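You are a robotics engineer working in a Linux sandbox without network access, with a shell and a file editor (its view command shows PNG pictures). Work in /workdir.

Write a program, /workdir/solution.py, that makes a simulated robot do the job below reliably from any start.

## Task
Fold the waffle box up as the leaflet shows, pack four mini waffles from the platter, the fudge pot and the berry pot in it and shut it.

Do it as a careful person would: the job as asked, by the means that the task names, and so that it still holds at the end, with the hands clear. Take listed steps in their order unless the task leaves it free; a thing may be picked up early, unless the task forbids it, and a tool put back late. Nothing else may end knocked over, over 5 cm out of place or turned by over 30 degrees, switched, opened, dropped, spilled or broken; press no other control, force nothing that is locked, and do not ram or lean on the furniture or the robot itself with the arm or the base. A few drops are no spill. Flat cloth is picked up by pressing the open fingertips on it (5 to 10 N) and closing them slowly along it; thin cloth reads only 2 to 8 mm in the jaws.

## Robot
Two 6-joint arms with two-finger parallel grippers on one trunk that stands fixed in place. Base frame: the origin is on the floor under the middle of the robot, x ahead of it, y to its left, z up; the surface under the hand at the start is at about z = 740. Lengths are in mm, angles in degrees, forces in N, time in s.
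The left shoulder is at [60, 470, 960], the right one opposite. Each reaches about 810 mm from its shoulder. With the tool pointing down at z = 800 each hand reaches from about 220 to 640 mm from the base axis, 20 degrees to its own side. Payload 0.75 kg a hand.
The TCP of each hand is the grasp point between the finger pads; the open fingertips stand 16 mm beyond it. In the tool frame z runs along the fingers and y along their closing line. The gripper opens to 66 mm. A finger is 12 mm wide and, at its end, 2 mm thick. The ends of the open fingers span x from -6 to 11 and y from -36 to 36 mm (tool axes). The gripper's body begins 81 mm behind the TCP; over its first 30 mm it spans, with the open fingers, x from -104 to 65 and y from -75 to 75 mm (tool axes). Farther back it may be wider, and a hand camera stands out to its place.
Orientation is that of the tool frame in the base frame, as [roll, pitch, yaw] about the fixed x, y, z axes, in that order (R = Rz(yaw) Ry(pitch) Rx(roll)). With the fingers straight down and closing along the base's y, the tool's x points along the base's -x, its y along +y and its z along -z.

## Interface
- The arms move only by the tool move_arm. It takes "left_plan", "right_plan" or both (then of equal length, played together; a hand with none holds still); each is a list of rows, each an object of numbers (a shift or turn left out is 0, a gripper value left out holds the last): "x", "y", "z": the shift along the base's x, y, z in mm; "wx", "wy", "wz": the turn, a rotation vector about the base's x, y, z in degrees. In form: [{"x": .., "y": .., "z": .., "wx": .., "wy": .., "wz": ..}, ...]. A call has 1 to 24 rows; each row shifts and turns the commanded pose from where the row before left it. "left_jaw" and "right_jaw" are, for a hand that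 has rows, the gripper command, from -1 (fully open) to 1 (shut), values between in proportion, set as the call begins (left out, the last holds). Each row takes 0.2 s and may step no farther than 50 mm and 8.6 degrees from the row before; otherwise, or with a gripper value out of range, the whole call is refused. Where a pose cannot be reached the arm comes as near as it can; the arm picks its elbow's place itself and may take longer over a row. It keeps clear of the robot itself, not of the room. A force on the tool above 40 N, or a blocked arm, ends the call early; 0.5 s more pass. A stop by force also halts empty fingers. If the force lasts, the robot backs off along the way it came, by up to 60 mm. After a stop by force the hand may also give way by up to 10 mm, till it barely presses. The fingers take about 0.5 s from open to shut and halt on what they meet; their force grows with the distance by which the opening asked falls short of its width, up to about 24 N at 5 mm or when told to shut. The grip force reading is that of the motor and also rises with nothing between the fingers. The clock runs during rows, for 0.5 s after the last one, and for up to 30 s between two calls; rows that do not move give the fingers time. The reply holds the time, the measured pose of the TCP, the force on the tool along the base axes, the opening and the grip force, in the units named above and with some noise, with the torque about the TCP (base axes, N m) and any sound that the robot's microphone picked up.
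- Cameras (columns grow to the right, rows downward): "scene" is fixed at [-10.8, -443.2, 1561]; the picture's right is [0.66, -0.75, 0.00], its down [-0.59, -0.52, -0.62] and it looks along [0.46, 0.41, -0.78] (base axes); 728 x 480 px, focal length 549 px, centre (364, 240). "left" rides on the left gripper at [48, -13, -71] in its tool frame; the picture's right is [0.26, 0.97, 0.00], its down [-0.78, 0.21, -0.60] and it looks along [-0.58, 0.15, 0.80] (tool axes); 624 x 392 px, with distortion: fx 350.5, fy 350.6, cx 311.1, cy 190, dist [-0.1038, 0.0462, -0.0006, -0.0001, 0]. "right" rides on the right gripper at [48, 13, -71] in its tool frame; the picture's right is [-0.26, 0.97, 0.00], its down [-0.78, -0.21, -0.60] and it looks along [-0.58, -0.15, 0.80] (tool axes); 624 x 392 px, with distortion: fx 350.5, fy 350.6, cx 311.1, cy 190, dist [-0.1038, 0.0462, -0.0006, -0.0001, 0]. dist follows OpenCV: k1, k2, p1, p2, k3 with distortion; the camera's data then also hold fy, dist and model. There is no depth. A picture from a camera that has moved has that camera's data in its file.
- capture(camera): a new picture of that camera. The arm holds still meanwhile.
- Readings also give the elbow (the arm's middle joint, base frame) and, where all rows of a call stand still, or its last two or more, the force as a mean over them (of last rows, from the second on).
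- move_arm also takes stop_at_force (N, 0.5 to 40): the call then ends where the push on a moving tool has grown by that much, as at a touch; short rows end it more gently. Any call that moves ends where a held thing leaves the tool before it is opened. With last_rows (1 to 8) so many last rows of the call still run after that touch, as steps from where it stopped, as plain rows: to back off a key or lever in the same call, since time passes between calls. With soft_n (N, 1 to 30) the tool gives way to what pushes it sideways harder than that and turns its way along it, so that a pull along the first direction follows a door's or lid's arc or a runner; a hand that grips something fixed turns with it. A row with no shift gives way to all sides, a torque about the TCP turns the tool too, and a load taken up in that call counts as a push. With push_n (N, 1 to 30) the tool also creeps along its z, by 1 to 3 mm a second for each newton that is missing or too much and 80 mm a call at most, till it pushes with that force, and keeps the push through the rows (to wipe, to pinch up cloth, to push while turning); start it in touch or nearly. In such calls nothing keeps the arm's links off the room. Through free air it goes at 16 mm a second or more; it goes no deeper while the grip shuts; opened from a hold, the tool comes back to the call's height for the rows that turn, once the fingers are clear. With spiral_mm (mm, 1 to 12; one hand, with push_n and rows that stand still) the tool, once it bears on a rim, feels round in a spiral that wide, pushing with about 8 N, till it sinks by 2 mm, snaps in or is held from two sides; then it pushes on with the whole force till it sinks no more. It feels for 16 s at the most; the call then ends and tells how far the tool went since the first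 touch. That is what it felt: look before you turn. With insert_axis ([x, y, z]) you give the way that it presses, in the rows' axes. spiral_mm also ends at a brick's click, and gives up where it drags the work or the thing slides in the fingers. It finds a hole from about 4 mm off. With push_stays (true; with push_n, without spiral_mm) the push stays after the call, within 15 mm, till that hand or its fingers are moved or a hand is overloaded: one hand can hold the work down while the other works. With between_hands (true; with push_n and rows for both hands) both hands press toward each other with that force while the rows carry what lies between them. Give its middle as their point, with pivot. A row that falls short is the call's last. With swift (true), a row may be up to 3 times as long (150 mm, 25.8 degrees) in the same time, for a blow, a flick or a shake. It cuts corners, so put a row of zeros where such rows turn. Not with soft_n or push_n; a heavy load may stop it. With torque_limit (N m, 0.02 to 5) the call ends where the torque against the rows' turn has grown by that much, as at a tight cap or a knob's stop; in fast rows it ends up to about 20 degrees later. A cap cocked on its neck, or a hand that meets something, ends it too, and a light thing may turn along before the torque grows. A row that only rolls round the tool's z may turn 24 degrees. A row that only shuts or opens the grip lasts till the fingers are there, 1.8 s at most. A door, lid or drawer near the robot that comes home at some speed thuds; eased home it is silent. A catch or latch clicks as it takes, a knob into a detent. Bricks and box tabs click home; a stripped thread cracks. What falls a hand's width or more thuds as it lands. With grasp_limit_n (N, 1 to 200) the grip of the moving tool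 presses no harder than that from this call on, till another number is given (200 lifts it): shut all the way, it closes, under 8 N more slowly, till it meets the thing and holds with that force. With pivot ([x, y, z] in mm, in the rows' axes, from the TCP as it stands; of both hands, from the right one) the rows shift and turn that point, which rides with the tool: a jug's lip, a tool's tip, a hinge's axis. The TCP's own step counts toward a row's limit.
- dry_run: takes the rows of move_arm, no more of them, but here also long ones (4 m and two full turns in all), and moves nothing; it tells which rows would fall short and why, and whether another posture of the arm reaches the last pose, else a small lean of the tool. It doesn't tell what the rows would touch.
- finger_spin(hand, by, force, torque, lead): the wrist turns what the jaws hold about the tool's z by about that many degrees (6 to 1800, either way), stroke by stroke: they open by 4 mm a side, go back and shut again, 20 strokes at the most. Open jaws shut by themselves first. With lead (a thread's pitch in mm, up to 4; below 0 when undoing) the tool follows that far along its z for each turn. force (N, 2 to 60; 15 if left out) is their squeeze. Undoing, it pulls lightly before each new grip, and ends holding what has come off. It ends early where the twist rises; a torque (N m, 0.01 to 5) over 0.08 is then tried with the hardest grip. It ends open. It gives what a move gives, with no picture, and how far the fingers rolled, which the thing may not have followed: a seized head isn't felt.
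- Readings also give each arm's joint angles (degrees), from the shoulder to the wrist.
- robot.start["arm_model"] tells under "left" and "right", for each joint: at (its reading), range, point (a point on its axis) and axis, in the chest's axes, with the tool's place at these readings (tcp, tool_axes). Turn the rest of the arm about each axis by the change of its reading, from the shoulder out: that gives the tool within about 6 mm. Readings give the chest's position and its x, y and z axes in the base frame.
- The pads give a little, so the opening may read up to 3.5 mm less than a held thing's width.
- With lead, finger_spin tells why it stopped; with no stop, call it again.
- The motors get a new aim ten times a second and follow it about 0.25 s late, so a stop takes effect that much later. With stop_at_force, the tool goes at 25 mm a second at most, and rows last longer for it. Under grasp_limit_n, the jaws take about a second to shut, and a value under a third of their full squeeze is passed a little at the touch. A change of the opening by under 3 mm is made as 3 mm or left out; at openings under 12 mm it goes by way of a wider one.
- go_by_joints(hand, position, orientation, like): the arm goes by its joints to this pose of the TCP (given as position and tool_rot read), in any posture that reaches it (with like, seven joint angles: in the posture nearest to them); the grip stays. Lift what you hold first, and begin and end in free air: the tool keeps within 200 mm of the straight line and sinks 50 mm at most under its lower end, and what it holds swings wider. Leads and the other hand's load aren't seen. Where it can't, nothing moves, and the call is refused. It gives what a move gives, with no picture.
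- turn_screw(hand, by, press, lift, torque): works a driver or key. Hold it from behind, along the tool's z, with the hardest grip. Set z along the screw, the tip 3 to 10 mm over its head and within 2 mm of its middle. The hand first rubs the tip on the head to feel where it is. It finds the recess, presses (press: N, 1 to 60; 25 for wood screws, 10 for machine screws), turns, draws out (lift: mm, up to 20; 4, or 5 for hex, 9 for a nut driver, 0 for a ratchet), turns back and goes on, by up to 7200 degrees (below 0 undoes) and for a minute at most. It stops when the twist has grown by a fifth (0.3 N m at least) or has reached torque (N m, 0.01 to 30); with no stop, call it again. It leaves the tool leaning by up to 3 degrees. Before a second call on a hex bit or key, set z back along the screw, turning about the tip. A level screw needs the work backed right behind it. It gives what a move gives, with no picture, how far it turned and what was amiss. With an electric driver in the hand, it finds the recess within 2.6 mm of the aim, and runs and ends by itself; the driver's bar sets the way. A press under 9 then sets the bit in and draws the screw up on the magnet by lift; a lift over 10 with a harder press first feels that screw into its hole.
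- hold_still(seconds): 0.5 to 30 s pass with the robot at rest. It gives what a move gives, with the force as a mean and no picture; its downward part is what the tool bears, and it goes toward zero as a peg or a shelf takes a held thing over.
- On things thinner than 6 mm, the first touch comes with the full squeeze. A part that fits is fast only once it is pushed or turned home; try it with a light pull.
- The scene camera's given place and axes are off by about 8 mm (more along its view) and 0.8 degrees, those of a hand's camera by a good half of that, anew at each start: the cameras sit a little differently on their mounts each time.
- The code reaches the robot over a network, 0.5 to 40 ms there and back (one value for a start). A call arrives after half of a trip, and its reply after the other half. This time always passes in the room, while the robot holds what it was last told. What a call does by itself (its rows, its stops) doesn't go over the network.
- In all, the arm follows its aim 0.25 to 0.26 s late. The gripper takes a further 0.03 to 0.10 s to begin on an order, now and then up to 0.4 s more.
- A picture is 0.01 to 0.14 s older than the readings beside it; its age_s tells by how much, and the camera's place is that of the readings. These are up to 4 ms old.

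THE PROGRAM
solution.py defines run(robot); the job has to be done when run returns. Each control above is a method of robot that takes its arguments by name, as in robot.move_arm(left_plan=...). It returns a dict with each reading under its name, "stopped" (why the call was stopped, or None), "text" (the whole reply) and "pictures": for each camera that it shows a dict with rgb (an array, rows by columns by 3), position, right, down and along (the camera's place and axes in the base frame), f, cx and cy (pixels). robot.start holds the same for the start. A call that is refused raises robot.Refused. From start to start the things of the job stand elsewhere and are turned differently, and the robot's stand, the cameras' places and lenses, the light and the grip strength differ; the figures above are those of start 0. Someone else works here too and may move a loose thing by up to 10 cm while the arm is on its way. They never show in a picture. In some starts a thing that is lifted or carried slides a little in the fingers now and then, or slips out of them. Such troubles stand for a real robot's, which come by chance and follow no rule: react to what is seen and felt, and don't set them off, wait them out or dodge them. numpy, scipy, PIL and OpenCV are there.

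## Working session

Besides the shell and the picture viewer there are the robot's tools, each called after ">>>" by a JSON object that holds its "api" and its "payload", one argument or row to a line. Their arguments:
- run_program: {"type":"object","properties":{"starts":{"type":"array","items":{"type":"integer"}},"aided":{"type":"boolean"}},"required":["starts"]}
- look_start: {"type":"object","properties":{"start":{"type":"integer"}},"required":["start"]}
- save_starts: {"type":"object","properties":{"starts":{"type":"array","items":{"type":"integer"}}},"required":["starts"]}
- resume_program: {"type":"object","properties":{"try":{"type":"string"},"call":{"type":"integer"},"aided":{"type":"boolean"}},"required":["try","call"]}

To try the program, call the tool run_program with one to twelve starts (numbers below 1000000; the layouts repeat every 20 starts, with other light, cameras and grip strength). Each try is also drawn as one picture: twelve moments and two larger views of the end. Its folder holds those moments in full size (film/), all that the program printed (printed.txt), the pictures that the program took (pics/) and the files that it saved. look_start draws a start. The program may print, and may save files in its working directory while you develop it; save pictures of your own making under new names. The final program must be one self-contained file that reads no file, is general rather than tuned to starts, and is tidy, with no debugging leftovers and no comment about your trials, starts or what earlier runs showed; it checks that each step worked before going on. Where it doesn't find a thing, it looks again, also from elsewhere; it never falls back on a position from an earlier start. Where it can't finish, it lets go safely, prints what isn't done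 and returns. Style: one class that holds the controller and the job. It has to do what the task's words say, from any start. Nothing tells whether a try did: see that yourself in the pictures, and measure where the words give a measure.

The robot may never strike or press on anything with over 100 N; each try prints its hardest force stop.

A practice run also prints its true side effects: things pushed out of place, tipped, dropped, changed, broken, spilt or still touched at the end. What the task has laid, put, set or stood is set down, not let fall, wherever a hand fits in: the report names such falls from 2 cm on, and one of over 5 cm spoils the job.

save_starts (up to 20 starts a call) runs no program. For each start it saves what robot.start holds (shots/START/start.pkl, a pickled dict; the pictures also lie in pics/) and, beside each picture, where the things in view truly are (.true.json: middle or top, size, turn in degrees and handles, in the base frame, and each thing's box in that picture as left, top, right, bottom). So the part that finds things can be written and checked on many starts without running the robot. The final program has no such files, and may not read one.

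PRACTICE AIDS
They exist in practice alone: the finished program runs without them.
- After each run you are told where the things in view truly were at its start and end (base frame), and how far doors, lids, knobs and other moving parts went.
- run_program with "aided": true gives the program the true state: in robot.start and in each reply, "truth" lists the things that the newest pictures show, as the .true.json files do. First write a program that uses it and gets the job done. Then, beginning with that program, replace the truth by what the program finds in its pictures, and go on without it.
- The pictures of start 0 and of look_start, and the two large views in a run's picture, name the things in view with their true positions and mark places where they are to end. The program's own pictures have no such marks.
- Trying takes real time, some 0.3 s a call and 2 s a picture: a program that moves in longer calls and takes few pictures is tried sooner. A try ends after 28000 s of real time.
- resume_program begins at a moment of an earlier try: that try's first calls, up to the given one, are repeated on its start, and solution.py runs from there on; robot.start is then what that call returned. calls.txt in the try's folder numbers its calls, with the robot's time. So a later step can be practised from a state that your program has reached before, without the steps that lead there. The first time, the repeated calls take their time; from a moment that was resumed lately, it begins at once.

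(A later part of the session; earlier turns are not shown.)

```bash
cd /workdir && cat src/c_goods.py src/d_poses.py
```

```text
# ------------------------------------------------------------------------------ the goods

ON_TABLE, IN_BOX, ON_PLATTER = 0.0, 3.0, 8.0      # the heights that a thing can stand at


def solid(corners, *levels):
    """The corners of a prism or a cone, from the height and the radius of each of its ends."""
    angles = (np.arange(corners) + 0.5) * 360 / corners
    return np.array([(r * cos(a), r * sin(a), z) for z, r in levels for a in angles])


def looks_baked(red, blue, bright):
    return np.minimum(np.maximum(red - blue + bright - 1.6, -0.95 - blue), -0.45 - blue) / 0.2


def looks_like_sauce(red, blue, bright):
    return np.minimum(red - blue - 0.4 * bright - 0.68, blue + 0.3) / 0.1


def looks_white(red, blue, bright):
    return np.min([red - 0.3, blue + 0.1, 0.8 - red + blue, bright + 0.6], 0) / 0.1


def looks_coloured(red, blue, bright):
    return -looks_white(red, blue, bright)


# A thing's look is a list of parts, each drawn over those before it. `spot` tells which part
# gives it away, how far from its axis toward the camera, at what height and over what width.
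WAFFLE_LOOK = SimpleNamespace(
    parts=[(solid(4, (0.5, 36), (19.5, 36)), looks_baked)],
    spot=(0, 0, 10, 14), yaws=(0, 30, 60))
POT_ON_WHITE = SimpleNamespace(
    parts=[(solid(16, (0, 17.7), (28.5, 21.3)), looks_like_sauce),
           (solid(16, (28.5, 23.2), (32, 23.2)), looks_white)],
    spot=(0, 17, 8, 4), yaws=(0,))
POT_ON_CARD = SimpleNamespace(
    parts=[(solid(16, (28.5, 27), (32, 27)), looks_coloured), POT_ON_WHITE.parts[1]],
    spot=(1, 0, 32, 12), yaws=(0,))

# `hold` is the height of the fingertips on a thing; `outside` and `inside` are its looks.
WAFFLE = SimpleNamespace(name="waffle", width=52, hold=7, outside=WAFFLE_LOOK, inside=WAFFLE_LOOK,
                         slots=[(x, y) for x in (52, -52) for y in (36, -32)])
POT = SimpleNamespace(name="pot", width=46, hold=12, outside=POT_ON_WHITE, inside=POT_ON_CARD,
                      slots=[(0, 36), (0, -32)])
GOODS = (WAFFLE, POT)


def apart(first, second):
    return np.hypot(*(first[:2] - second[:2]))


def likeness(look, camera):
    """For each part of a look, how much each pixel is like it: -1 to 1, and 0 if hidden."""
    tone = np.moveaxis(camera.tone, -1, 0)
    images = [np.nan_to_num(test(*tone).clip(-1, 1)) for _, test in look.parts]
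    images[-1] = cv2.morphologyEx(images[-1], cv2.MORPH_CLOSE, np.ones((5, 5)))
    return images


def silhouette(look, frame, height, camera):
    """For each pixel, which part of a thing that stands here covers it, counted from 1."""
    drawn = np.zeros(camera.tone.shape[:2], np.uint8)
    for index, (corners, _) in enumerate(look.parts, 1):
        points = vec(*frame[:2], TABLE + height) + corners @ turn(frame[2] * Z).T
        outline = cv2.convexHull(np.int32(16 * project(camera, points)))
        cv2.fillConvexPoly(drawn, outline, index, cv2.LINE_8, 4)
    return drawn


def fit_thing(look, place, height, camera, images, others=()):
    """The thing near `place` that best explains what `others` leave of a picture, or None."""
    def evidence(frame):
        drawn = silhouette(look, frame, height, camera)
        values = [image[drawn == index] for index, image in enumerate(images, 1)]
        return np.array([(v.clip(0, 1).sum(), -v.clip(-1, 0).sum()) for v in values]).T

    def score(frame):
        confirmed, denied = evidence(frame)
        return confirmed[look.spot[0]] - denied.sum()

    for other in others:
        taken = silhouette(look, other.frame, height, camera) > 0
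        images = [np.where(taken, -0.2, image) for image in images]
    frame = max((vec(*place[:2], yaw) for yaw in look.yaws), key=score)
    best, moves = score(frame), [X, -X, Y, -Y] + [2 * Z, -2 * Z] * (len(look.yaws) > 1)
    for step in (4, 2, 1, 0.5):
        last = None
        while best != last and apart(frame, place) < 40:
            last = best
            for move in moves:
                if (trial := score(frame + step * move)) > best:
                    best, frame = trial, frame + step * move
    pixel = np.linalg.norm(vec(*frame[:2], TABLE + height) - camera.eye) / camera.focal[0]
    confirmed, denied = evidence(frame) * pixel ** 2
    if apart(frame, place) > 35 or confirmed.sum() < 1000 or (confirmed < 40 + 1.8 * denied).any():
        return None
    redness = np.nanmedian(camera.tone[silhouette(look, frame, height, camera) == 1, 0])
    return SimpleNamespace(frame=frame, height=height, redness=redness)


def find_things(kind, camera, inside, wanted):
    """The things of a kind in the box, or outside it, at the places that `wanted` allows."""
    look, height = (kind.inside, IN_BOX) if inside else (kind.outside, ON_PLATTER)
    part, ahead, above, width = look.spot
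    things, images = [], likeness(look, camera)
    grid = table_grid((230, 700), (-505, 320), 3, height + above)
    spots = grid + ahead * unit((camera.eye - grid) * (X + Y))
    heat = np.nan_to_num(sample(images[part], project(camera, spots)))
    heat = np.where(wanted(grid), cv2.GaussianBlur(heat, (0, 0), width / 3), -1)
    while heat.max() > 0.1:
        peak = grid[np.unravel_index(heat.argmax(), heat.shape)]
        heat[np.linalg.norm(grid - peak, axis=-1) < 30] = -1
        if thing := fit_thing(look, peak, height, camera, images, things):
            things.append(thing)
    for _ in range(len(things)):
        place = things.pop(0).frame
        if thing := fit_thing(look, place, height, camera, images, things):
            thing.kind = kind
            things.append(thing)
    return things


def stands_on_platter(thing, camera):
    """Whether more white than table shows at the side of a thing's foot that faces the camera."""
    around = solid(36, (thing.height, thing.kind.width / 2 + 6))
    middle = vec(*thing.frame[:2], TABLE)
    facing = around[around[:, :2] @ (camera.eye - middle)[:2] > 0]
    tone = sample(camera.tone, project(camera, middle + facing[None]))[0]
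    return (looks_white(*tone.T) > 0).sum() > card_and_table(tone)[2].sum()


# ---------------------------------------------------------------------------------- poses

OPEN, SHUT = 66, 0
FULL_GRIP = 200
TIP = vec(1.5, 0, 16)             # the point between the ends of the fingers
BASE = vec(0, 0, 0)               # the base frame, raised to the table top, as x, y, yaw

# Where the box is put for each part of the work, so that the arms reach it: x, y, yaw.
FOR_SIDES, FOR_FRONT, FOR_BACK = vec(385, 75, 0), vec(358, 50, -8), vec(385, 50, -15)
FOR_FLAP, FOR_PACKING = vec(355, 55, 5), vec(370, -30, 3)

FRONT_SCANS = {"front wall": (0, 92), "wall top": (0, 95)}

PARKED = {LEFT: (vec(330, 400, 230), leaning(-15, 0), TIP),
          RIGHT: (vec(330, -400, 230), leaning(15, 0), TIP)}

# Views that calibrate a hand: y of the point looked at, azimuth, tilt, roll and distance.
VIEWS = {
    LEFT: [(120, 5, 45, -105, 320), (240, 50, 45, -150, 240), (240, -85, 15, -15, 280),
           (0, -10, 25, 90, 320), (0, -160, 30, -120, 280), (60, -70, 40, 150, 280),
           (240, 80, 10, 30, 280)],
    RIGHT: [(-120, 100, 20, -30, 320), (-120, 145, 35, 60, 320), (0, 40, 30, -90, 320),
            (-120, -20, 40, 165, 280), (-120, -65, 30, -165, 240), (60, 10, 40, -105, 320),
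            (60, 100, 40, 105, 320)]}

# The right hand's views of the goods: x, y and z of its fingertips, azimuth and tilt.
BOX_VIEWS = [(-45, 15, 170, 0, -14), (-30, -45, 230, 90, -14), (15, -75, 230, 120, -21)]
SURVEYS = [(315, -330, 230, 12, 0), (290, -230, 210, 0, 0), (290, -440, 210, 10, 0),
           (260, -330, 230, 10, -18), (430, -440, 200, 55, 0), (400, -160, 220, 15, 5),
           (400, -400, 180, -10, 5), (330, -330, 220, 95, 0)]


def placed(pose, frame):
    """A pose given in a frame on the table, in the base frame."""
    place, axes, tip = pose
    heading = turn(frame[2] * Z)
    return vec(frame[0], frame[1], TABLE) + heading @ place, heading @ axes, tip


def backed(pose, distance):
    place, axes, tip = pose
    return place - distance * axes[:, 2], axes, tip


def view_pose(hand, target, axes, distance):
    """The pose from which the hand's camera has `target` in the middle of its picture."""
    mirror = -1 if hand == LEFT else 1
    return target, axes, vec(48, 13 * mirror, -71) + distance * vec(-0.58, -0.15 * mirror, 0.8)


def pinch_pose(hinge, out, inside, height, tilt, gap):
    """The jaws astride a panel that lies toward `out`, the inner fingertip `inside` its hinge."""
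    axes = turn(tilt * np.cross(out, Z)) @ tool_axes(-Z, np.abs(out))
    return hinge - inside * out + height * Z, axes, TIP - out.sum() * gap / 2 * Y


def wall_pose(hinge, out, angle, radius):
    """The jaws on both faces of a wall that stands at `angle`, `radius` from its hinge."""
    axis = np.cross(out, Z)
    return (hinge + HALF_CARD * Z + radius * turn(angle * axis) @ out,
            turn((angle - 90) * axis) @ tool_axes(-Z, np.abs(out)), TIP)


def ear_pose(sx, sy, angle, height):
    """The jaws, from above, on both faces of an ear that is folded by `angle`."""
    along = vec(-sx * sin(angle), sy * cos(angle), 0)
    facing = sx if sy > 0 else 1
    return (vec(sx * SIDE_HINGE, sy * EAR_HINGE, height) + 40 * along,
            tool_axes(-Z, np.cross(-Z, facing * along)), TIP)


def ear_angle(sx, sy, camera, state):
    """An ear's fold, from the flutes along its top edge; None if they do not show."""
    angles, radii = np.arange(-30.0, 121), np.arange(8.0, 58)[:, None]
    along = np.stack([-sx * sin(angles), sy * cos(angles), 0 * angles], -1)[:, None]
    edge = radii * along + np.interp(radii, (39.3, 59.2), (48.9, 38.6)) * Z
    edge = edge @ turn(sx * (state[FOLD[f"{SIDES[sx]} side"]] - 90) * Y)
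    edge = (edge + vec(sx * SIDE_HINGE, sy * EAR_HINGE, HALF_CARD)) @ turn(-state[2] * Z)
    bright = sample(camera.tone, project(camera, edge + vec(*state[:2], TABLE)))[..., 2]
    ripple = np.abs(2 * bright[:, 4:-4] - bright[:, 8:] - bright[:, :-8]).clip(0, 0.5)
    ripple = np.convolve(np.nan_to_num(ripple).mean(1), np.ones(3) / 3, "same")
    return angles[ripple.argmax()] if ripple.max() > 0.2 else None


def heading(angle):
    """A direction in the box's middle plane: 0 points toward the lid's end, 90 up."""
    return vec(0, cos(angle), sin(angle))


def profile_pose(place, slope, finger=0, lean=0):
    """The jaws in the box's middle plane, coming from `heading(slope)`.

    `finger` moves the point that is put at `place` along the closing line, toward the finger
    that is nearer the lid when the hand points down."""
    closing = heading(slope - 90)
    return place, turn(-lean * closing) @ tool_axes(-heading(slope), closing), TIP + finger * Y


def tray_pose(height, tilt=0):
    """The jaws on the finished front wall, the tray tipped forward by `tilt`."""
    return profile_pose(vec(28, -98.2, 0) + turn(tilt * X) @ vec(0, 4.9, height), 90 + tilt)


def back_hinge(tilt=0):
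    return -98.2 * Y + turn(tilt * X) @ vec(0, 194.9, HALF_CARD)


def flap_pose(rise, fold, tilt=0, slope=None):
    """The jaws on the flap, folded by `fold`, when back wall and lid rise at `rise`."""
    place = back_hinge(tilt) + (WALL + LID) * heading(rise) + 22 * heading(rise + fold)
    return profile_pose(place, rise + fold if slope is None else slope, lean=15)


def wing_pose(sx, rise, fold):
    """The jaws on a wing, folded by `fold`, coming from the flap's end of the lid."""
    along = heading(rise)
    out = sx * cos(fold) * X + sin(fold) * heading(rise + 90)
    place = back_hinge() + sx * WING_HINGE * X + 198 * along + 30 * out
    return place, tool_axes(-cos(25) * along - sin(25) * out, np.cross(out, along)), TIP


def on_front_flap(wall, top, distance):
    """A point on the outer face of the inner wall, `distance` from the front wall's top."""
    return (vec(0, -END_HINGE, HALF_CARD) + WALL * heading(180 - wall)
            + distance * heading(180 - wall - top) + HALF_CARD * heading(270 - wall - top))


def on_back(rise, distance):
    """A point on the outside of the back wall and the lid, when both rise at `rise`."""
    return back_hinge() + distance * heading(rise) + HALF_CARD * heading(rise - 90)


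def on_flap(ajar, fold):
    """A point on the outside of the flap, folded by `fold`, when the lid is `ajar`."""
    along = 180 - ajar + fold
    return (back_hinge() + WALL * Z + LID * heading(180 - ajar) + 32 * heading(along)
            + HALF_CARD * heading(along - 90))


def holding_pose(kind, height, short=0):
    """The jaws on a thing that stands at `height`, or `short` of it; in the thing's frame."""
    return vec(-short, 0, height + kind.hold), leaning(0, 15), vec(3.5, 0, 16)
```

```bash
cd /workdir && cat src/e_ctl.py
```

```text
class WaffleBoxJob:
    """Drives the arms, follows the box by eye, and does the job step by step.

    Whatever goes wrong in a step is raised as RuntimeError; `attempt` then frees the hands,
    looks again and repeats the step from the state that the box is in.
    """

    def __init__(self, robot):
        self.robot, self.reply = robot, robot.start
        self.state = np.zeros(STATE_SIZE)
        self.folds = dict.fromkeys(CARD.names, 0.0)
        self.palettes, self.arms, self.sounds = {}, {}, []
        self.floor_held, self.tray_frame, self.laden, self.packed = False, None, False, 0

    # --------------------------------------------------------------------------- readings

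    @property
    def box(self):
        return self.state[BOX].copy()

    def error(self, hand):
        return self.state[ERRORS[hand]]

    def gap(self, hand):
        return self.reply[f"{hand}_finger_gap"]

    def read_joints(self, hand):
        return np.delete(self.reply[f"{hand}_joint angles"], 2)

    def read_pose(self, hand):
        tool = Rotation.from_euler("xyz", self.reply[f"{hand}_tool_rot"], degrees=True)
        return vec(*self.reply[f"{hand}_position"]), tool.as_matrix()

    def true_joints(self, hand):
        """The joints' true angles; the tool's pose is read more finely than they are."""
        coarse = self.read_joints(hand)
        fine = joints_for(hand, *self.read_pose(hand), coarse)
        return (fine if np.abs(fine - coarse).max() < 0.3 else coarse) + self.error(hand)[5:11]

    def aim(self, hand, tip=TIP):
        """The pose that the hand is aiming at, in the base frame."""
        arm = linkage(hand, self.arms[hand].aim, self.error(hand))
        return arm.tcp + arm.tool @ tip, arm.tool, tip

    def lag(self, hand):
        """From the fingertips to where they are meant to be, in the base frame."""
        arm = linkage(hand, self.true_joints(hand), self.error(hand))
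        return self.aim(hand)[0] - arm.tcp - arm.tool @ TIP

    # ------------------------------------------------------------------------ arm control

    def order_for(self, hand):
        """The pose to command so that the soft, sticky joints come to rest at the aim."""
        arm = self.arms[hand]
        weight = weight_torques(hand, arm.aim)
        ordered = linkage(hand, arm.strained - self.error(hand)[5:11] - SAG * weight + arm.bias
                          + arm.sense * (PLAY + PLAY_PER_LOAD * np.abs(weight)))
        return ordered.tcp, ordered.tool

    def call(self, control, **options):
        """Use one of the robot's controls; returns why it ended early, if it did."""
        self.reply = control(**options)
        self.sounds += re.findall(r"\w+", self.reply.get("heard") or "")
        return self.reply["stopped"] or "a move fell short" * ("out of reach" in self.reply["text"])

    def restate(self):
        """Give both orders as poses: rows only tell changes, and any stop resets both hands."""
        for _ in range(3):
            stopped = False
            for hand, arm in self.arms.items():
                tcp, tool = arm.order
                angles = Rotation.from_matrix(tool).as_euler("xyz", degrees=True)
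                try:
                    stopped |= bool(self.call(
                        self.robot.go_by_joints, hand=hand, position=tcp.tolist(),
                        orientation=angles.tolist(), like=np.insert(arm.aim, 2, 0).tolist()))
                except self.robot.Refused:
                    arm.order = self.read_pose(hand)
            if not stopped:
                return

    def take_over(self, postures):
        """Begin to control the arms afresh, at these joint angles."""
        for hand, joints in postures.items():
            self.arms[hand] = SimpleNamespace(aim=joints, strained=joints, sense=np.zeros(6),
                                              bias=np.zeros(6), push=np.zeros(3), tip=TIP)
            self.arms[hand].order = self.order_for(hand)
        self.restate()

    def carry_on(self, stop):
        """After a stop: go on if card has only sprung off a finger, else give the step up."""
        if "left the tool" not in stop:
            self.take_over({hand: self.true_joints(hand) for hand in HANDS})
            raise RuntimeError(stop)
        self.restate()

    def orders_along(self, hand, path, push):
        """The poses to command along a path of joint angles while the push changes to `push`."""
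        arm = self.arms[hand]
        orders = [arm.order]
        for joints, force in zip(path, steps(arm.push, push, len(path))):
            strained = joints + GIVE * push_torques(hand, joints, force, arm.tip)
            change = strained - arm.strained
            arm.sense = np.where(np.abs(change) > 0.01, np.sign(change), arm.sense)
            arm.bias = arm.bias * np.exp(-np.abs(change) / 3)
            arm.aim, arm.strained, arm.push = joints, strained, force
            (tcp, tool), (last_tcp, last_tool) = self.order_for(hand), arm.order
            shift, spin = tcp - last_tcp, turn_between(last_tool, tool)
            part = 1 / max(1, np.linalg.norm(shift) / 49, np.linalg.norm(spin) / 8.5)
            arm.order = last_tcp + part * shift, turn(part * spin) @ last_tool
            orders.append(arm.order)
        return orders

    def play(self, paths, gaps=None, pushes=None, grip=None):
        """Run equally long joint paths; `pushes` are forces that the hands are to end with."""
        for hand, path in paths.items():
            if min(map(joint_margin, path)) < 1:
                raise RuntimeError(f"a pose is beyond the {hand} arm's joints")
        options = {f"{hand}_jaw": float(np.clip(1 - gap / 33, -1, 1))
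                   for hand, gap in (gaps or {}).items() if gap is not None}
        if grip:
            options["grasp_limit_n"] = grip
        orders = {hand: self.orders_along(hand, path, (pushes or {}).get(hand, self.arms[hand].push))
                  for hand, path in paths.items()}
        done, count = 0, max(map(len, paths.values()))
        while done < count:
            for hand, poses in orders.items():
                part = poses[done:done + 25]
                options[f"{hand}_plan"] = [
                    dict(zip(("x", "y", "z", "wx", "wy", "wz"),
                             np.r_[b[0] - a[0], turn_between(a[1], b[1])].tolist()))
                    for a, b in zip(part, part[1:])]
            stop = self.call(self.robot.move_arm, **options)
            row = re.search(r"row (\d+)", stop)
            done = min(count, done + (int(row.group(1)) if row else 24))
            for hand, poses in orders.items():
                self.arms[hand].order = poses[done]
            if stop:
                self.carry_on(stop)

    def follow(self, ways, speed=25, spin=6, rows=1, **options):
        """Move the hands together, in straight lines, through poses in the base frame."""
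        paths = {hand: [self.arms[hand].aim] for hand in ways}
        last = {hand: self.aim(hand) for hand in ways}
        for poses in zip(*ways.values()):
            legs, count = {}, rows
            for hand, (place, axes, tip) in zip(ways, poses):
                from_place, from_axes, from_tip = last[hand]
                start = from_place + from_axes @ (tip - from_tip)
                legs[hand] = start, place - start, from_axes, turn_between(from_axes, axes), tip
                travel = np.linalg.norm(place - axes @ tip - start + from_axes @ tip)
                count = max(count, travel / speed, np.linalg.norm(legs[hand][3]) / spin)
                last[hand], self.arms[hand].tip = (place, axes, tip), tip
            for hand, (start, shift, from_axes, turning, tip) in legs.items():
                for part in steps(0, 1, int(np.ceil(count))):
                    tool = turn(part * turning) @ from_axes
                    paths[hand].append(joints_for(hand, start + part * shift - tool @ tip, tool,
                                                  paths[hand][-1], self.error(hand)))
        self.play({hand: path[1:] for hand, path in paths.items()}, **options)

    def move(self, hand, *poses, frame=None, gap=None, push=None, **options):
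        """Move one hand through poses in the box's frame; with none, it stays where it is."""
        frame = self.box if frame is None else frame
        way = [placed(pose, frame) for pose in poses] or [self.aim(hand, self.arms[hand].tip)]
        pushes = {} if push is None else {hand: turn(frame[2] * Z) @ push}
        self.follow({hand: way}, gaps={hand: gap}, pushes=pushes, **options)

    def joints_at(self, hand, pose, frame=None):
        place, axes, tip = placed(pose, self.box if frame is None else frame)
        return joints_for(hand, place - axes @ tip, axes, None, self.error(hand))

    def swing(self, hand, pose, frame=None, gap=None):
        """Go to a pose through free air, by the joints."""
        start, end = self.arms[hand].aim, self.joints_at(hand, pose, frame)
        fine = [linkage(hand, joints) for joints in np.linspace(start, end, 13)]
        count = 12 * max(max(np.linalg.norm(b.tcp - a.tcp) / 35,
                             np.linalg.norm(turn_between(a.tool, b.tool)) / 7.5)
                         for a, b in zip(fine, fine[1:]))
        self.arms[hand].tip = pose[2]
        self.play({hand: [*steps(start, end, int(count) + 1), end]}, {hand: gap}, {hand: 0 * Z})
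        if np.linalg.norm(self.lag(hand)) > 7:
            self.restate()

    def settle(self, hand, tolerance=0.8, rounds=4):
        """Trim away what the friction leaves between the hand and its aim."""
        arm = self.arms[hand]
        for _ in range(rounds):
            if np.linalg.norm(self.lag(hand)) <= tolerance:
                break
            miss = arm.aim - self.true_joints(hand)
            matters, onward = np.abs(miss) * LEVER > 0.3, np.sign(miss) == arm.sense
            arm.bias = np.where(matters, np.where(onward, arm.bias + miss, arm.bias / 2), arm.bias)
            arm.sense = np.where(matters, np.sign(miss), arm.sense)
            self.play({hand: [arm.aim]})

    def shift(self, hand, distance, **options):
        """Move the hand by a distance in the base frame."""
        place, axes, tip = self.aim(hand)
        self.follow({hand: [(place + distance, axes, tip)]}, **options)

    def wait(self, seconds):
        if stop := self.call(self.robot.hold_still, seconds=seconds):
            self.carry_on(stop)

    def park(self, hand):
        self.swing(hand, PARKED[hand], BASE, OPEN)

    # ---------------------------------------------------------------------------- looking

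    def picture(self, name):
        raw = self.robot.capture(camera=name)["pictures"][name]
        axes = Rotation.from_matrix(np.column_stack([raw["right"], raw["down"], raw["along"]]))
        picture = SimpleNamespace(
            name=name, eye=vec(*raw["position"]), axes=axes.as_matrix(), tone=tones(raw["rgb"]),
            focal=vec(raw["f"], raw.get("fy", raw["f"])), centre=vec(raw["cx"], raw["cy"]),
            distortion=raw.get("dist", np.zeros(5)))
        if name != SCENE:
            picture.joints = self.read_joints(name)
            hide_fingers(picture, self.gap(name))
        colours = palette(picture, picture.tone) or self.palettes.get(name)
        if colours is None:
            raise RuntimeError(f"the {name} camera does not see the table")
        table, warmth = self.palettes[name] = colours
        picture.tone = ((picture.tone - table) / vec(warmth, warmth, 1)).astype(np.float32)
        return picture

    def fit_box(self, pictures, start, scans):
        """Fit the box near `start`; `scans` names the folds in doubt and their ranges."""
        spread = np.zeros(STATE_SIZE)
        spread[BOX], spread[FOLDS], spread[FOLD["floor"]] = (20, 20, 6), 1.5, 0
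        state = fit_outline(pictures, start, start, spread, (20, 14, 9, 6, 4), scans)
        expected = start.copy()
        for name, (low, high) in scans.items():
            trials = np.tile(state, (int((high - low) / 3) + 1, 1))
            trials[:, FOLD[name]] = angles = np.linspace(low, high, len(trials))
            scores = [np.subtract(*agreement(pictures, trial)) for trial in trials]
            state = trials[np.argmax(scores - 0.05 * np.abs(angles - self.folds[name]))]
            expected[FOLD[name]], spread[FOLD[name]] = state[FOLD[name]], 6
        state = fit_outline(pictures, state, expected, spread, (5, 4, 3, 2))
        return state, *agreement(pictures, state)

    def look(self, *hands, scans=None):
        """Find the box anew with the scene camera and the cameras of these hands."""
        pictures, scans = [self.picture(name) for name in (SCENE, *hands)], scans or {}
        start = self.state.copy()
        start[FOLDS] = list(self.folds.values())
        fit = self.fit_box(pictures, start, scans)
        if fit[1] < 60 or fit[2] > 0.15 * fit[1]:
            start = search_table(pictures[0], start, start[2] + np.arange(-40, 41, 5))
            fit = max(fit, self.fit_box(pictures, start, scans), key=lambda f: f[1] - f[2])
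        state, confirmed, denied = fit
        if confirmed < 30 or denied > 0.4 * confirmed:
            raise RuntimeError("the box is not seen as it should be")
        self.state = state
        self.folds.update({name: state[FOLD[name]] for name in scans})
        return aimed(pictures[-1], state)

    def calibrate(self):
        """Find the flat blank, and from many views of it the errors of arms and cameras."""
        spread = np.zeros(STATE_SIZE)
        spread[BOX], spread[ERRORS[SCENE]] = (30, 30, 10), (8, 8, 12, 0.8, 0.8, 0.8)
        pictures = [self.picture(SCENE)]
        self.state[BOX] = 450, 50, 0
        start = search_table(pictures[0], self.state, np.arange(-90, 91, 5))
        self.state = fit_outline(pictures, start, start, spread, (15, 10, 6, 4))
        for hand in HANDS:
            spread[ERRORS[hand]] = [3] * 3 + [0.6] * 2 + [1, 0.6, 0.6, 3, 2, 3] + [4] * 3 + [0.5] * 3
            for y, azimuth, tilt, roll, distance in VIEWS[hand]:
                pose = view_pose(hand, y * Y, leaning(azimuth - self.box[2], tilt, roll), distance)
                if self.reaches(hand, pose):
                    self.swing(hand, pose, gap=OPEN)
                    pictures.append(self.picture(hand))
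            self.park(hand)
        expected = np.zeros(STATE_SIZE)
        expected[BOX] = self.box
        state = fit_outline(pictures, self.state, expected, spread, (40, 30, 22, 15, 10, 6, 4, 3, 2, 2))
        counts = [agreement([picture], state) for picture in pictures]
        if len(pictures) < 11 or any(denied > 10 + 0.6 * confirmed for confirmed, denied in counts):
            raise RuntimeError("the views of the blank do not agree")
        self.state = state

    def reaches(self, hand, *poses, frame=None, margin=3):
        try:
            return all(joint_margin(self.joints_at(hand, pose, frame)) > margin for pose in poses)
        except RuntimeError:
            return False

    def approach(self, hand, pose, gap, scans=None):
        """Hover at a pose and look; follow the box if it turns out to lie elsewhere."""
        for _ in range(3):
            before = self.box
            self.swing(hand, pose, gap=gap)
            camera = self.look(hand, scans=scans)
            if self.is_at(before, 20, 8):
                return camera
        raise RuntimeError("the box does not stay in its place")

    def is_at(self, frame, distance, angle):
        off = self.box - frame
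        return np.hypot(*off[:2]) <= distance and abs(off[2]) <= angle
```

```bash
cd /workdir && cat src/g_pack.py src/h_run.py src/z_main.py
```

```text
    # --------------------------------------------------------------------------- packing

    def in_box_frame(self, points):
        return (points[..., :2] - self.box[:2]) @ turn(self.box[2] * Z)[:2, :2]

    def from_walls(self, points):
        """How far points lie outside the tray's walls; inside them it is below zero."""
        return np.abs(self.in_box_frame(points)).max(-1) - SIDE_HINGE

    def goods_from(self, camera, inside):
        def wanted(grid):
            return self.from_walls(grid) < -10 if inside else self.from_walls(grid) > 20

        return [thing for kind in GOODS for thing in find_things(kind, camera, inside, wanted)]

    def look_in_box(self, expected):
        """The goods in the box; if they are not as many as expected, from other places too."""
        sights = []
        for x, y, z, azimuth, tilt in BOX_VIEWS:
            pose = vec(x, y, z), leaning(azimuth, tilt), TIP
            sights.append(self.goods_from(self.approach(RIGHT, pose, OPEN, self.lid_scans()), True))
            if len(sights[-1]) == expected:
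                return sights[-1]
        return sorted(sights, key=len)[1]

    def seek(self, kind):
        """Look from one place after another till a thing of this kind shows outside the box."""
        for x, y, z, azimuth, tilt in SURVEYS:
            self.swing(RIGHT, (vec(x, y, z), leaning(azimuth, tilt), TIP), BASE, OPEN)
            things = self.goods_from(aimed(self.picture(RIGHT), self.state), False)
            if any(thing.kind is kind for thing in things):
                return things
        raise RuntimeError(f"no {kind.name} is to be seen")

    def free_place(self, kind, things):
        """The place nearest to a slot where a thing, and the fingers on it, fit between others."""
        places = table_grid((-54, 55), (-34, 39), 2)[..., :2].reshape(-1, 2)
        room = np.full(len(places), 3.0)
        for thing in things:
            skew = wrap(thing.frame[2] - self.box[2], 90) if thing.kind is WAFFLE else 0
            half = thing.kind.width / 2 * (cos(skew) + abs(sin(skew)))
            between = np.abs(places - self.in_box_frame(thing.frame)) - half
            for extent in (kind.width / 2, vec(10, kind.width / 2 + 9)):
                room = np.minimum(room, (between - extent).max(1))
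        cost = np.min([np.linalg.norm(places - slot, axis=1) + index
                       for index, slot in enumerate(kind.slots)], 0) - 3 * room
        best = np.where(room > -1, cost, np.inf).argmin()
        if room[best] <= -1:
            raise RuntimeError(f"the box has no room left for a {kind.name}")
        return vec(*places[best], 0)

    def best_grasp(self, kind, things):
        """The thing, and the azimuth to take it from, that leave the fingers the most room."""
        def room(thing, azimuth):
            frame = vec(*thing.frame[:2], azimuth)
            if not self.reaches(RIGHT, *[holding_pose(kind, z) for z in (0, 80)], frame=frame):
                return -np.inf
            fingers = frame + np.outer((-38, 38), vec(-sin(azimuth), cos(azimuth), 0))
            rooms = [apart(finger, other.frame) - 0.55 * other.kind.width
                     for finger in fingers for other in things if other is not thing]
            rooms += [*self.from_walls(fingers) - 15, 14]
            return min(rooms) - 0.03 * abs(azimuth - 10) - 0.004 * frame[0]

        def azimuths(thing):
            return wrap(thing.frame[2], 90) + vec(-90, 0, 90) if kind is WAFFLE else range(-50, 101, 15)

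        choice = [thing for thing in things if thing.kind is kind]
        if kind is POT:
            choice = [min(choice, key=lambda pot: pot.redness)]  # the fudge before the berries
        return max(((thing, azimuth) for thing in choice for azimuth in azimuths(thing)),
                   key=lambda grasp: room(*grasp))

    def holds(self, kind):
        return kind.width - 13 < self.gap(RIGHT) < kind.width + 6

    def pick_up(self, thing, azimuth):
        """Look at a thing from close by and lift it; False if it has gone or is not held."""
        kind, frame = thing.kind, vec(*thing.frame[:2], azimuth)
        self.swing(RIGHT, holding_pose(kind, 130, 35), frame, OPEN)
        self.move(RIGHT, holding_pose(kind, 67, 35), frame=frame)
        camera = aimed(self.picture(RIGHT), self.state)
        if not stands_on_platter(thing, camera):
            thing.height = ON_TABLE
        seen = fit_thing(kind.outside, frame, thing.height, camera, likeness(kind.outside, camera))
        if seen and apart(seen.frame, frame) < 15:
            frame[:2] = seen.frame[:2]
            frame[2] += wrap(seen.frame[2] - azimuth, 90) if kind is WAFFLE else 0
            self.move(RIGHT, holding_pose(kind, thing.height + 30), frame=frame)
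            self.settle(RIGHT)
            self.move(RIGHT, holding_pose(kind, thing.height), frame=frame, speed=10)
            self.settle(RIGHT)
            self.move(RIGHT, gap=SHUT, grip=4, rows=7)
            self.laden = self.holds(kind)
            if not self.laden:
                self.move(RIGHT, gap=OPEN, rows=4)
        self.move(RIGHT, holding_pose(kind, 64), frame=frame, speed=15)
        self.laden = self.holds(kind)
        return self.laden

    def put_down(self, kind, place):
        """Carry a thing to a place in the box and set it down there."""
        for _ in range(3):
            before = self.box
            frame = before + turn(before[2] * Z) @ place
            self.move(RIGHT, holding_pose(kind, 64), frame=frame, speed=20)
            self.look(scans=self.lid_scans())
            if self.is_at(before, 5, 3):
                break
        for height, speed in ((34, 15), (6, 10), (1.5, 3)):
            if self.holds(kind):
                self.move(RIGHT, holding_pose(kind, IN_BOX + height), frame=frame, speed=speed)
                self.settle(RIGHT, 1.2, 2)
        self.move(RIGHT, gap=kind.width + 7, rows=4)
        self.laden = False
        self.move(RIGHT, holding_pose(kind, 90), frame=frame, speed=15)

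    def pack(self):
        self.leave_tray_at(FOR_PACKING)
        for _ in range(14):
            packed = self.look_in_box(self.packed)
            self.packed = len(packed)
            lacking = [kind for kind in GOODS
                       if sum(thing.kind is kind for thing in packed) < len(kind.slots)]
            if not lacking:
                return
            kind = lacking[0]
            place = self.free_place(kind, packed)
            if self.pick_up(*self.best_grasp(kind, self.seek(kind))):
                self.put_down(kind, place)
                self.packed += 1
        raise RuntimeError("the goods are not all in the box")

    # -------------------------------------------------------------------------- shutting

    def tip_lid_over(self):
        """Raise the back wall against a finger at the front; then the left hand's jaws, astride
        the wall's top, bend the lid forward till its wings are inside the sides."""
        self.approach(RIGHT, profile_pose(vec(0, -150, 130), 125), OPEN, self.lid_scans())
        self.move(RIGHT, profile_pose(vec(0, -122, 25), 140), gap=SHUT, grip=FULL_GRIP)
        self.move(RIGHT, profile_pose(vec(0, -100.5, 25), 140), speed=5)
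        self.settle(RIGHT)
        self.swing(LEFT, profile_pose(vec(0, 380, 230), 50, -33), gap=OPEN)
        if self.folds["lid"] < 25:
            self.move(LEFT, profile_pose(vec(0, 350, 105), 15, -33),
                      profile_pose(on_back(min(self.lid_rise() - 5, 45), 200), 15, -33))
            self.move(LEFT, *[profile_pose(on_back(rise, distance), slope, -33)
                              for rise, distance, slope
                              in ((47, 175, 20), (55, 160, 22), (75, 130, 28), (90, 105, 28))], speed=15)
            self.move(LEFT, profile_pose(vec(0, 114, 38), 28, 33), speed=6)
        else:
            self.move(LEFT, profile_pose(vec(0, 260, 45), 20, 33), profile_pose(vec(0, 150, 24), 20, 33))
            self.move(LEFT, *[profile_pose(on_back(rise, 32), 20, 33) for rise in (50, 65, 80)], speed=5)
        self.move(LEFT, profile_pose(vec(0, 98.2, 35), 28, 33), speed=5)
        self.move(LEFT, profile_pose(vec(0, 98.2, 35), 50, 33), spin=2.7)
        self.settle(LEFT)
        self.move(RIGHT, profile_pose(vec(0, -140, 30), 140), profile_pose(vec(0, -170, 130), 125))
        self.move(RIGHT, gap=OPEN, rows=3)
        self.folds.update({"back wall": 89, "lid": 64})
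        self.look(RIGHT, scans={"lid": (20, 85), "flap": (30, 100)})
        if self.folds["lid"] < 54:
            raise RuntimeError("the wings do not go inside the sides")

    def tuck_flap_in(self):
        """Bend the flap under with one finger while the other lowers the lid onto the tray."""
        def pose(ajar, fold):
            return profile_pose(on_flap(ajar, fold), 135 - ajar, -23)

        ajar = max(24, 89 - self.folds["lid"])
        self.move(RIGHT, backed(pose(ajar + 0.5, 55), 25), gap=46)
        self.settle(RIGHT)
        self.move(RIGHT, pose(ajar + 0.5, 55), speed=5)
        self.move(RIGHT, pose(ajar, 72), pose(22, 90), speed=4, push=3 * Y)
        for fold in (118, 126, 134):
            self.move(RIGHT, pose(19, fold), pose(16, fold), speed=4, push=4 * Y)
            self.settle(RIGHT, 1.5, 2)
            self.move(RIGHT, pose(13, fold), pose(11, fold), speed=2)
            if self.lag(RIGHT)[2] > -3.5:
                break
        else:
            raise RuntimeError("the flap does not go in behind the front wall")
        self.move(RIGHT, *[profile_pose(vec(0, y, z), slope, 23) for y, z, slope
                           in ((-38, 77, 115), (-44, 73, 100), (-47, 69, 90))], spin=4, push=0 * Z)

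    def press_lid(self):
        self.move(RIGHT, profile_pose(vec(0, -47, 69), 90, 23), gap=46)
        self.move(RIGHT, profile_pose(vec(0, -47, 54), 90, 23), speed=3)
        self.move(RIGHT, push=-5 * Z, rows=3)
        self.wait(30)
        short = -self.lag(RIGHT)[2]
        self.lift_off(RIGHT, 60)
        if short > 4:
            raise RuntimeError("something keeps the lid from going down")

    def shut(self):
        if self.folds["back wall"] + self.folds["lid"] < 168:
            self.leave_tray_at(FOR_PACKING)
            self.tip_lid_over()
            self.tuck_flap_in()
            self.folds.update({"back wall": 88, "lid": 92, "flap": 88})
            self.press_lid()
            self.move(LEFT, profile_pose(vec(0, 115, 45), 50, 33), speed=4)
            self.move(LEFT, profile_pose(vec(0, 190, 130), 50, 33))
        else:
            self.approach(RIGHT, profile_pose(vec(0, -47, 130), 90, 23), 46)
            self.press_lid()
        self.move(RIGHT, profile_pose(vec(0, -190, 130), 115), gap=OPEN)
        self.look(*HANDS, scans={"lid": (40, 96)})
        if self.folds["back wall"] + self.folds["lid"] < 174:
            raise RuntimeError("the lid does not stay down")
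    # --------------------------------------------------------------------------- the job

    def set_load_down(self):
        while self.laden and self.lag(RIGHT)[2] > -3 and self.aim(RIGHT)[0][2] > TABLE + 12:
            self.shift(RIGHT, -3 * Z)

    def let_go(self):
        """Free the hands, the one that holds the box last, and take them out of the way."""
        moves = [lambda hand: self.move(hand, push=0 * Z, rows=2),
                 lambda hand: self.move(hand, gap=min(OPEN, max(25, self.gap(hand) + 14)), rows=4),
                 lambda hand: self.shift(hand, -70 * self.aim(hand)[1][:, 2], speed=10),
                 lambda hand: self.shift(hand, max(0, TABLE + 200 - self.aim(hand)[0][2]) * Z),
                 self.park]
        with suppress(RuntimeError):
            self.set_load_down()
        for hand in (RIGHT, LEFT) if self.tray_frame is None else (LEFT, RIGHT):
            for move in moves:
                with suppress(RuntimeError):
                    move(hand)
        self.floor_held, self.tray_frame, self.laden = False, None, False

    def plan(self):
        """The leaflet's steps: what each is called, what does it, and the folds that it moves."""
        lid = {"back wall": (0, 92), "lid": (-15, 96)}
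        plan = [("find the blank", self.calibrate, None)]
        for sx, which in SIDES.items():
            plan.append((f"fold the {which} side up", partial(self.fold_side, sx),
                         {f"{which} side": (0, 100)}))
        for sx in (1, -1):
            plan.append((f"fold the {SIDES[sx]} front ear in", partial(self.fold_ear, sx, -1), {}))
        plan += [("raise the front wall", self.raise_front, FRONT_SCANS),
                 ("roll the inner wall over", self.roll_inner_wall,
                  {**FRONT_SCANS, "inner wall": (-10, 130)})]
        for sx, which in SIDES.items():
            plan.append((f"fold the {which} back ear in", partial(self.fold_ear, sx, 1), {}))
        plan.append(("raise the back wall", self.raise_back_wall, lid))
        for sx, which in SIDES.items():
            plan.append((f"fold the {which} wing in", partial(self.fold_wing, sx),
                         {**lid, f"{which} wing": (-20, 100)}))
        return plan + [("fold the flap in", self.fold_flap, {**lid, "flap": (-30, 90)}),
                       ("pack the waffles and the pots", self.pack, lid),
                       ("shut the box", self.shut, lid)]

    def attempt(self, name, step, scans):
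        for count in range(TRIES):
            try:
                if count and scans is not None:
                    self.look(scans=scans)
                step()
                return True
            except RuntimeError as trouble:
                print(f"While trying to {name}: {trouble}.")
                self.let_go()
        return False

    def begin(self):
        self.take_over({hand: self.joints_at(hand, PARKED[hand], BASE) for hand in HANDS})

    def run(self):
        self.begin()
        plan = self.plan()
        while plan and self.attempt(*plan[0]):
            plan.pop(0)
        if plan:
            print("Not done: " + "; ".join(name for name, _, _ in plan) + ".")
        else:
            for hand in HANDS:
                self.park(hand)
            print("The box is folded, packed and shut.")


def run(robot):
    WaffleBoxJob(robot).run()
```

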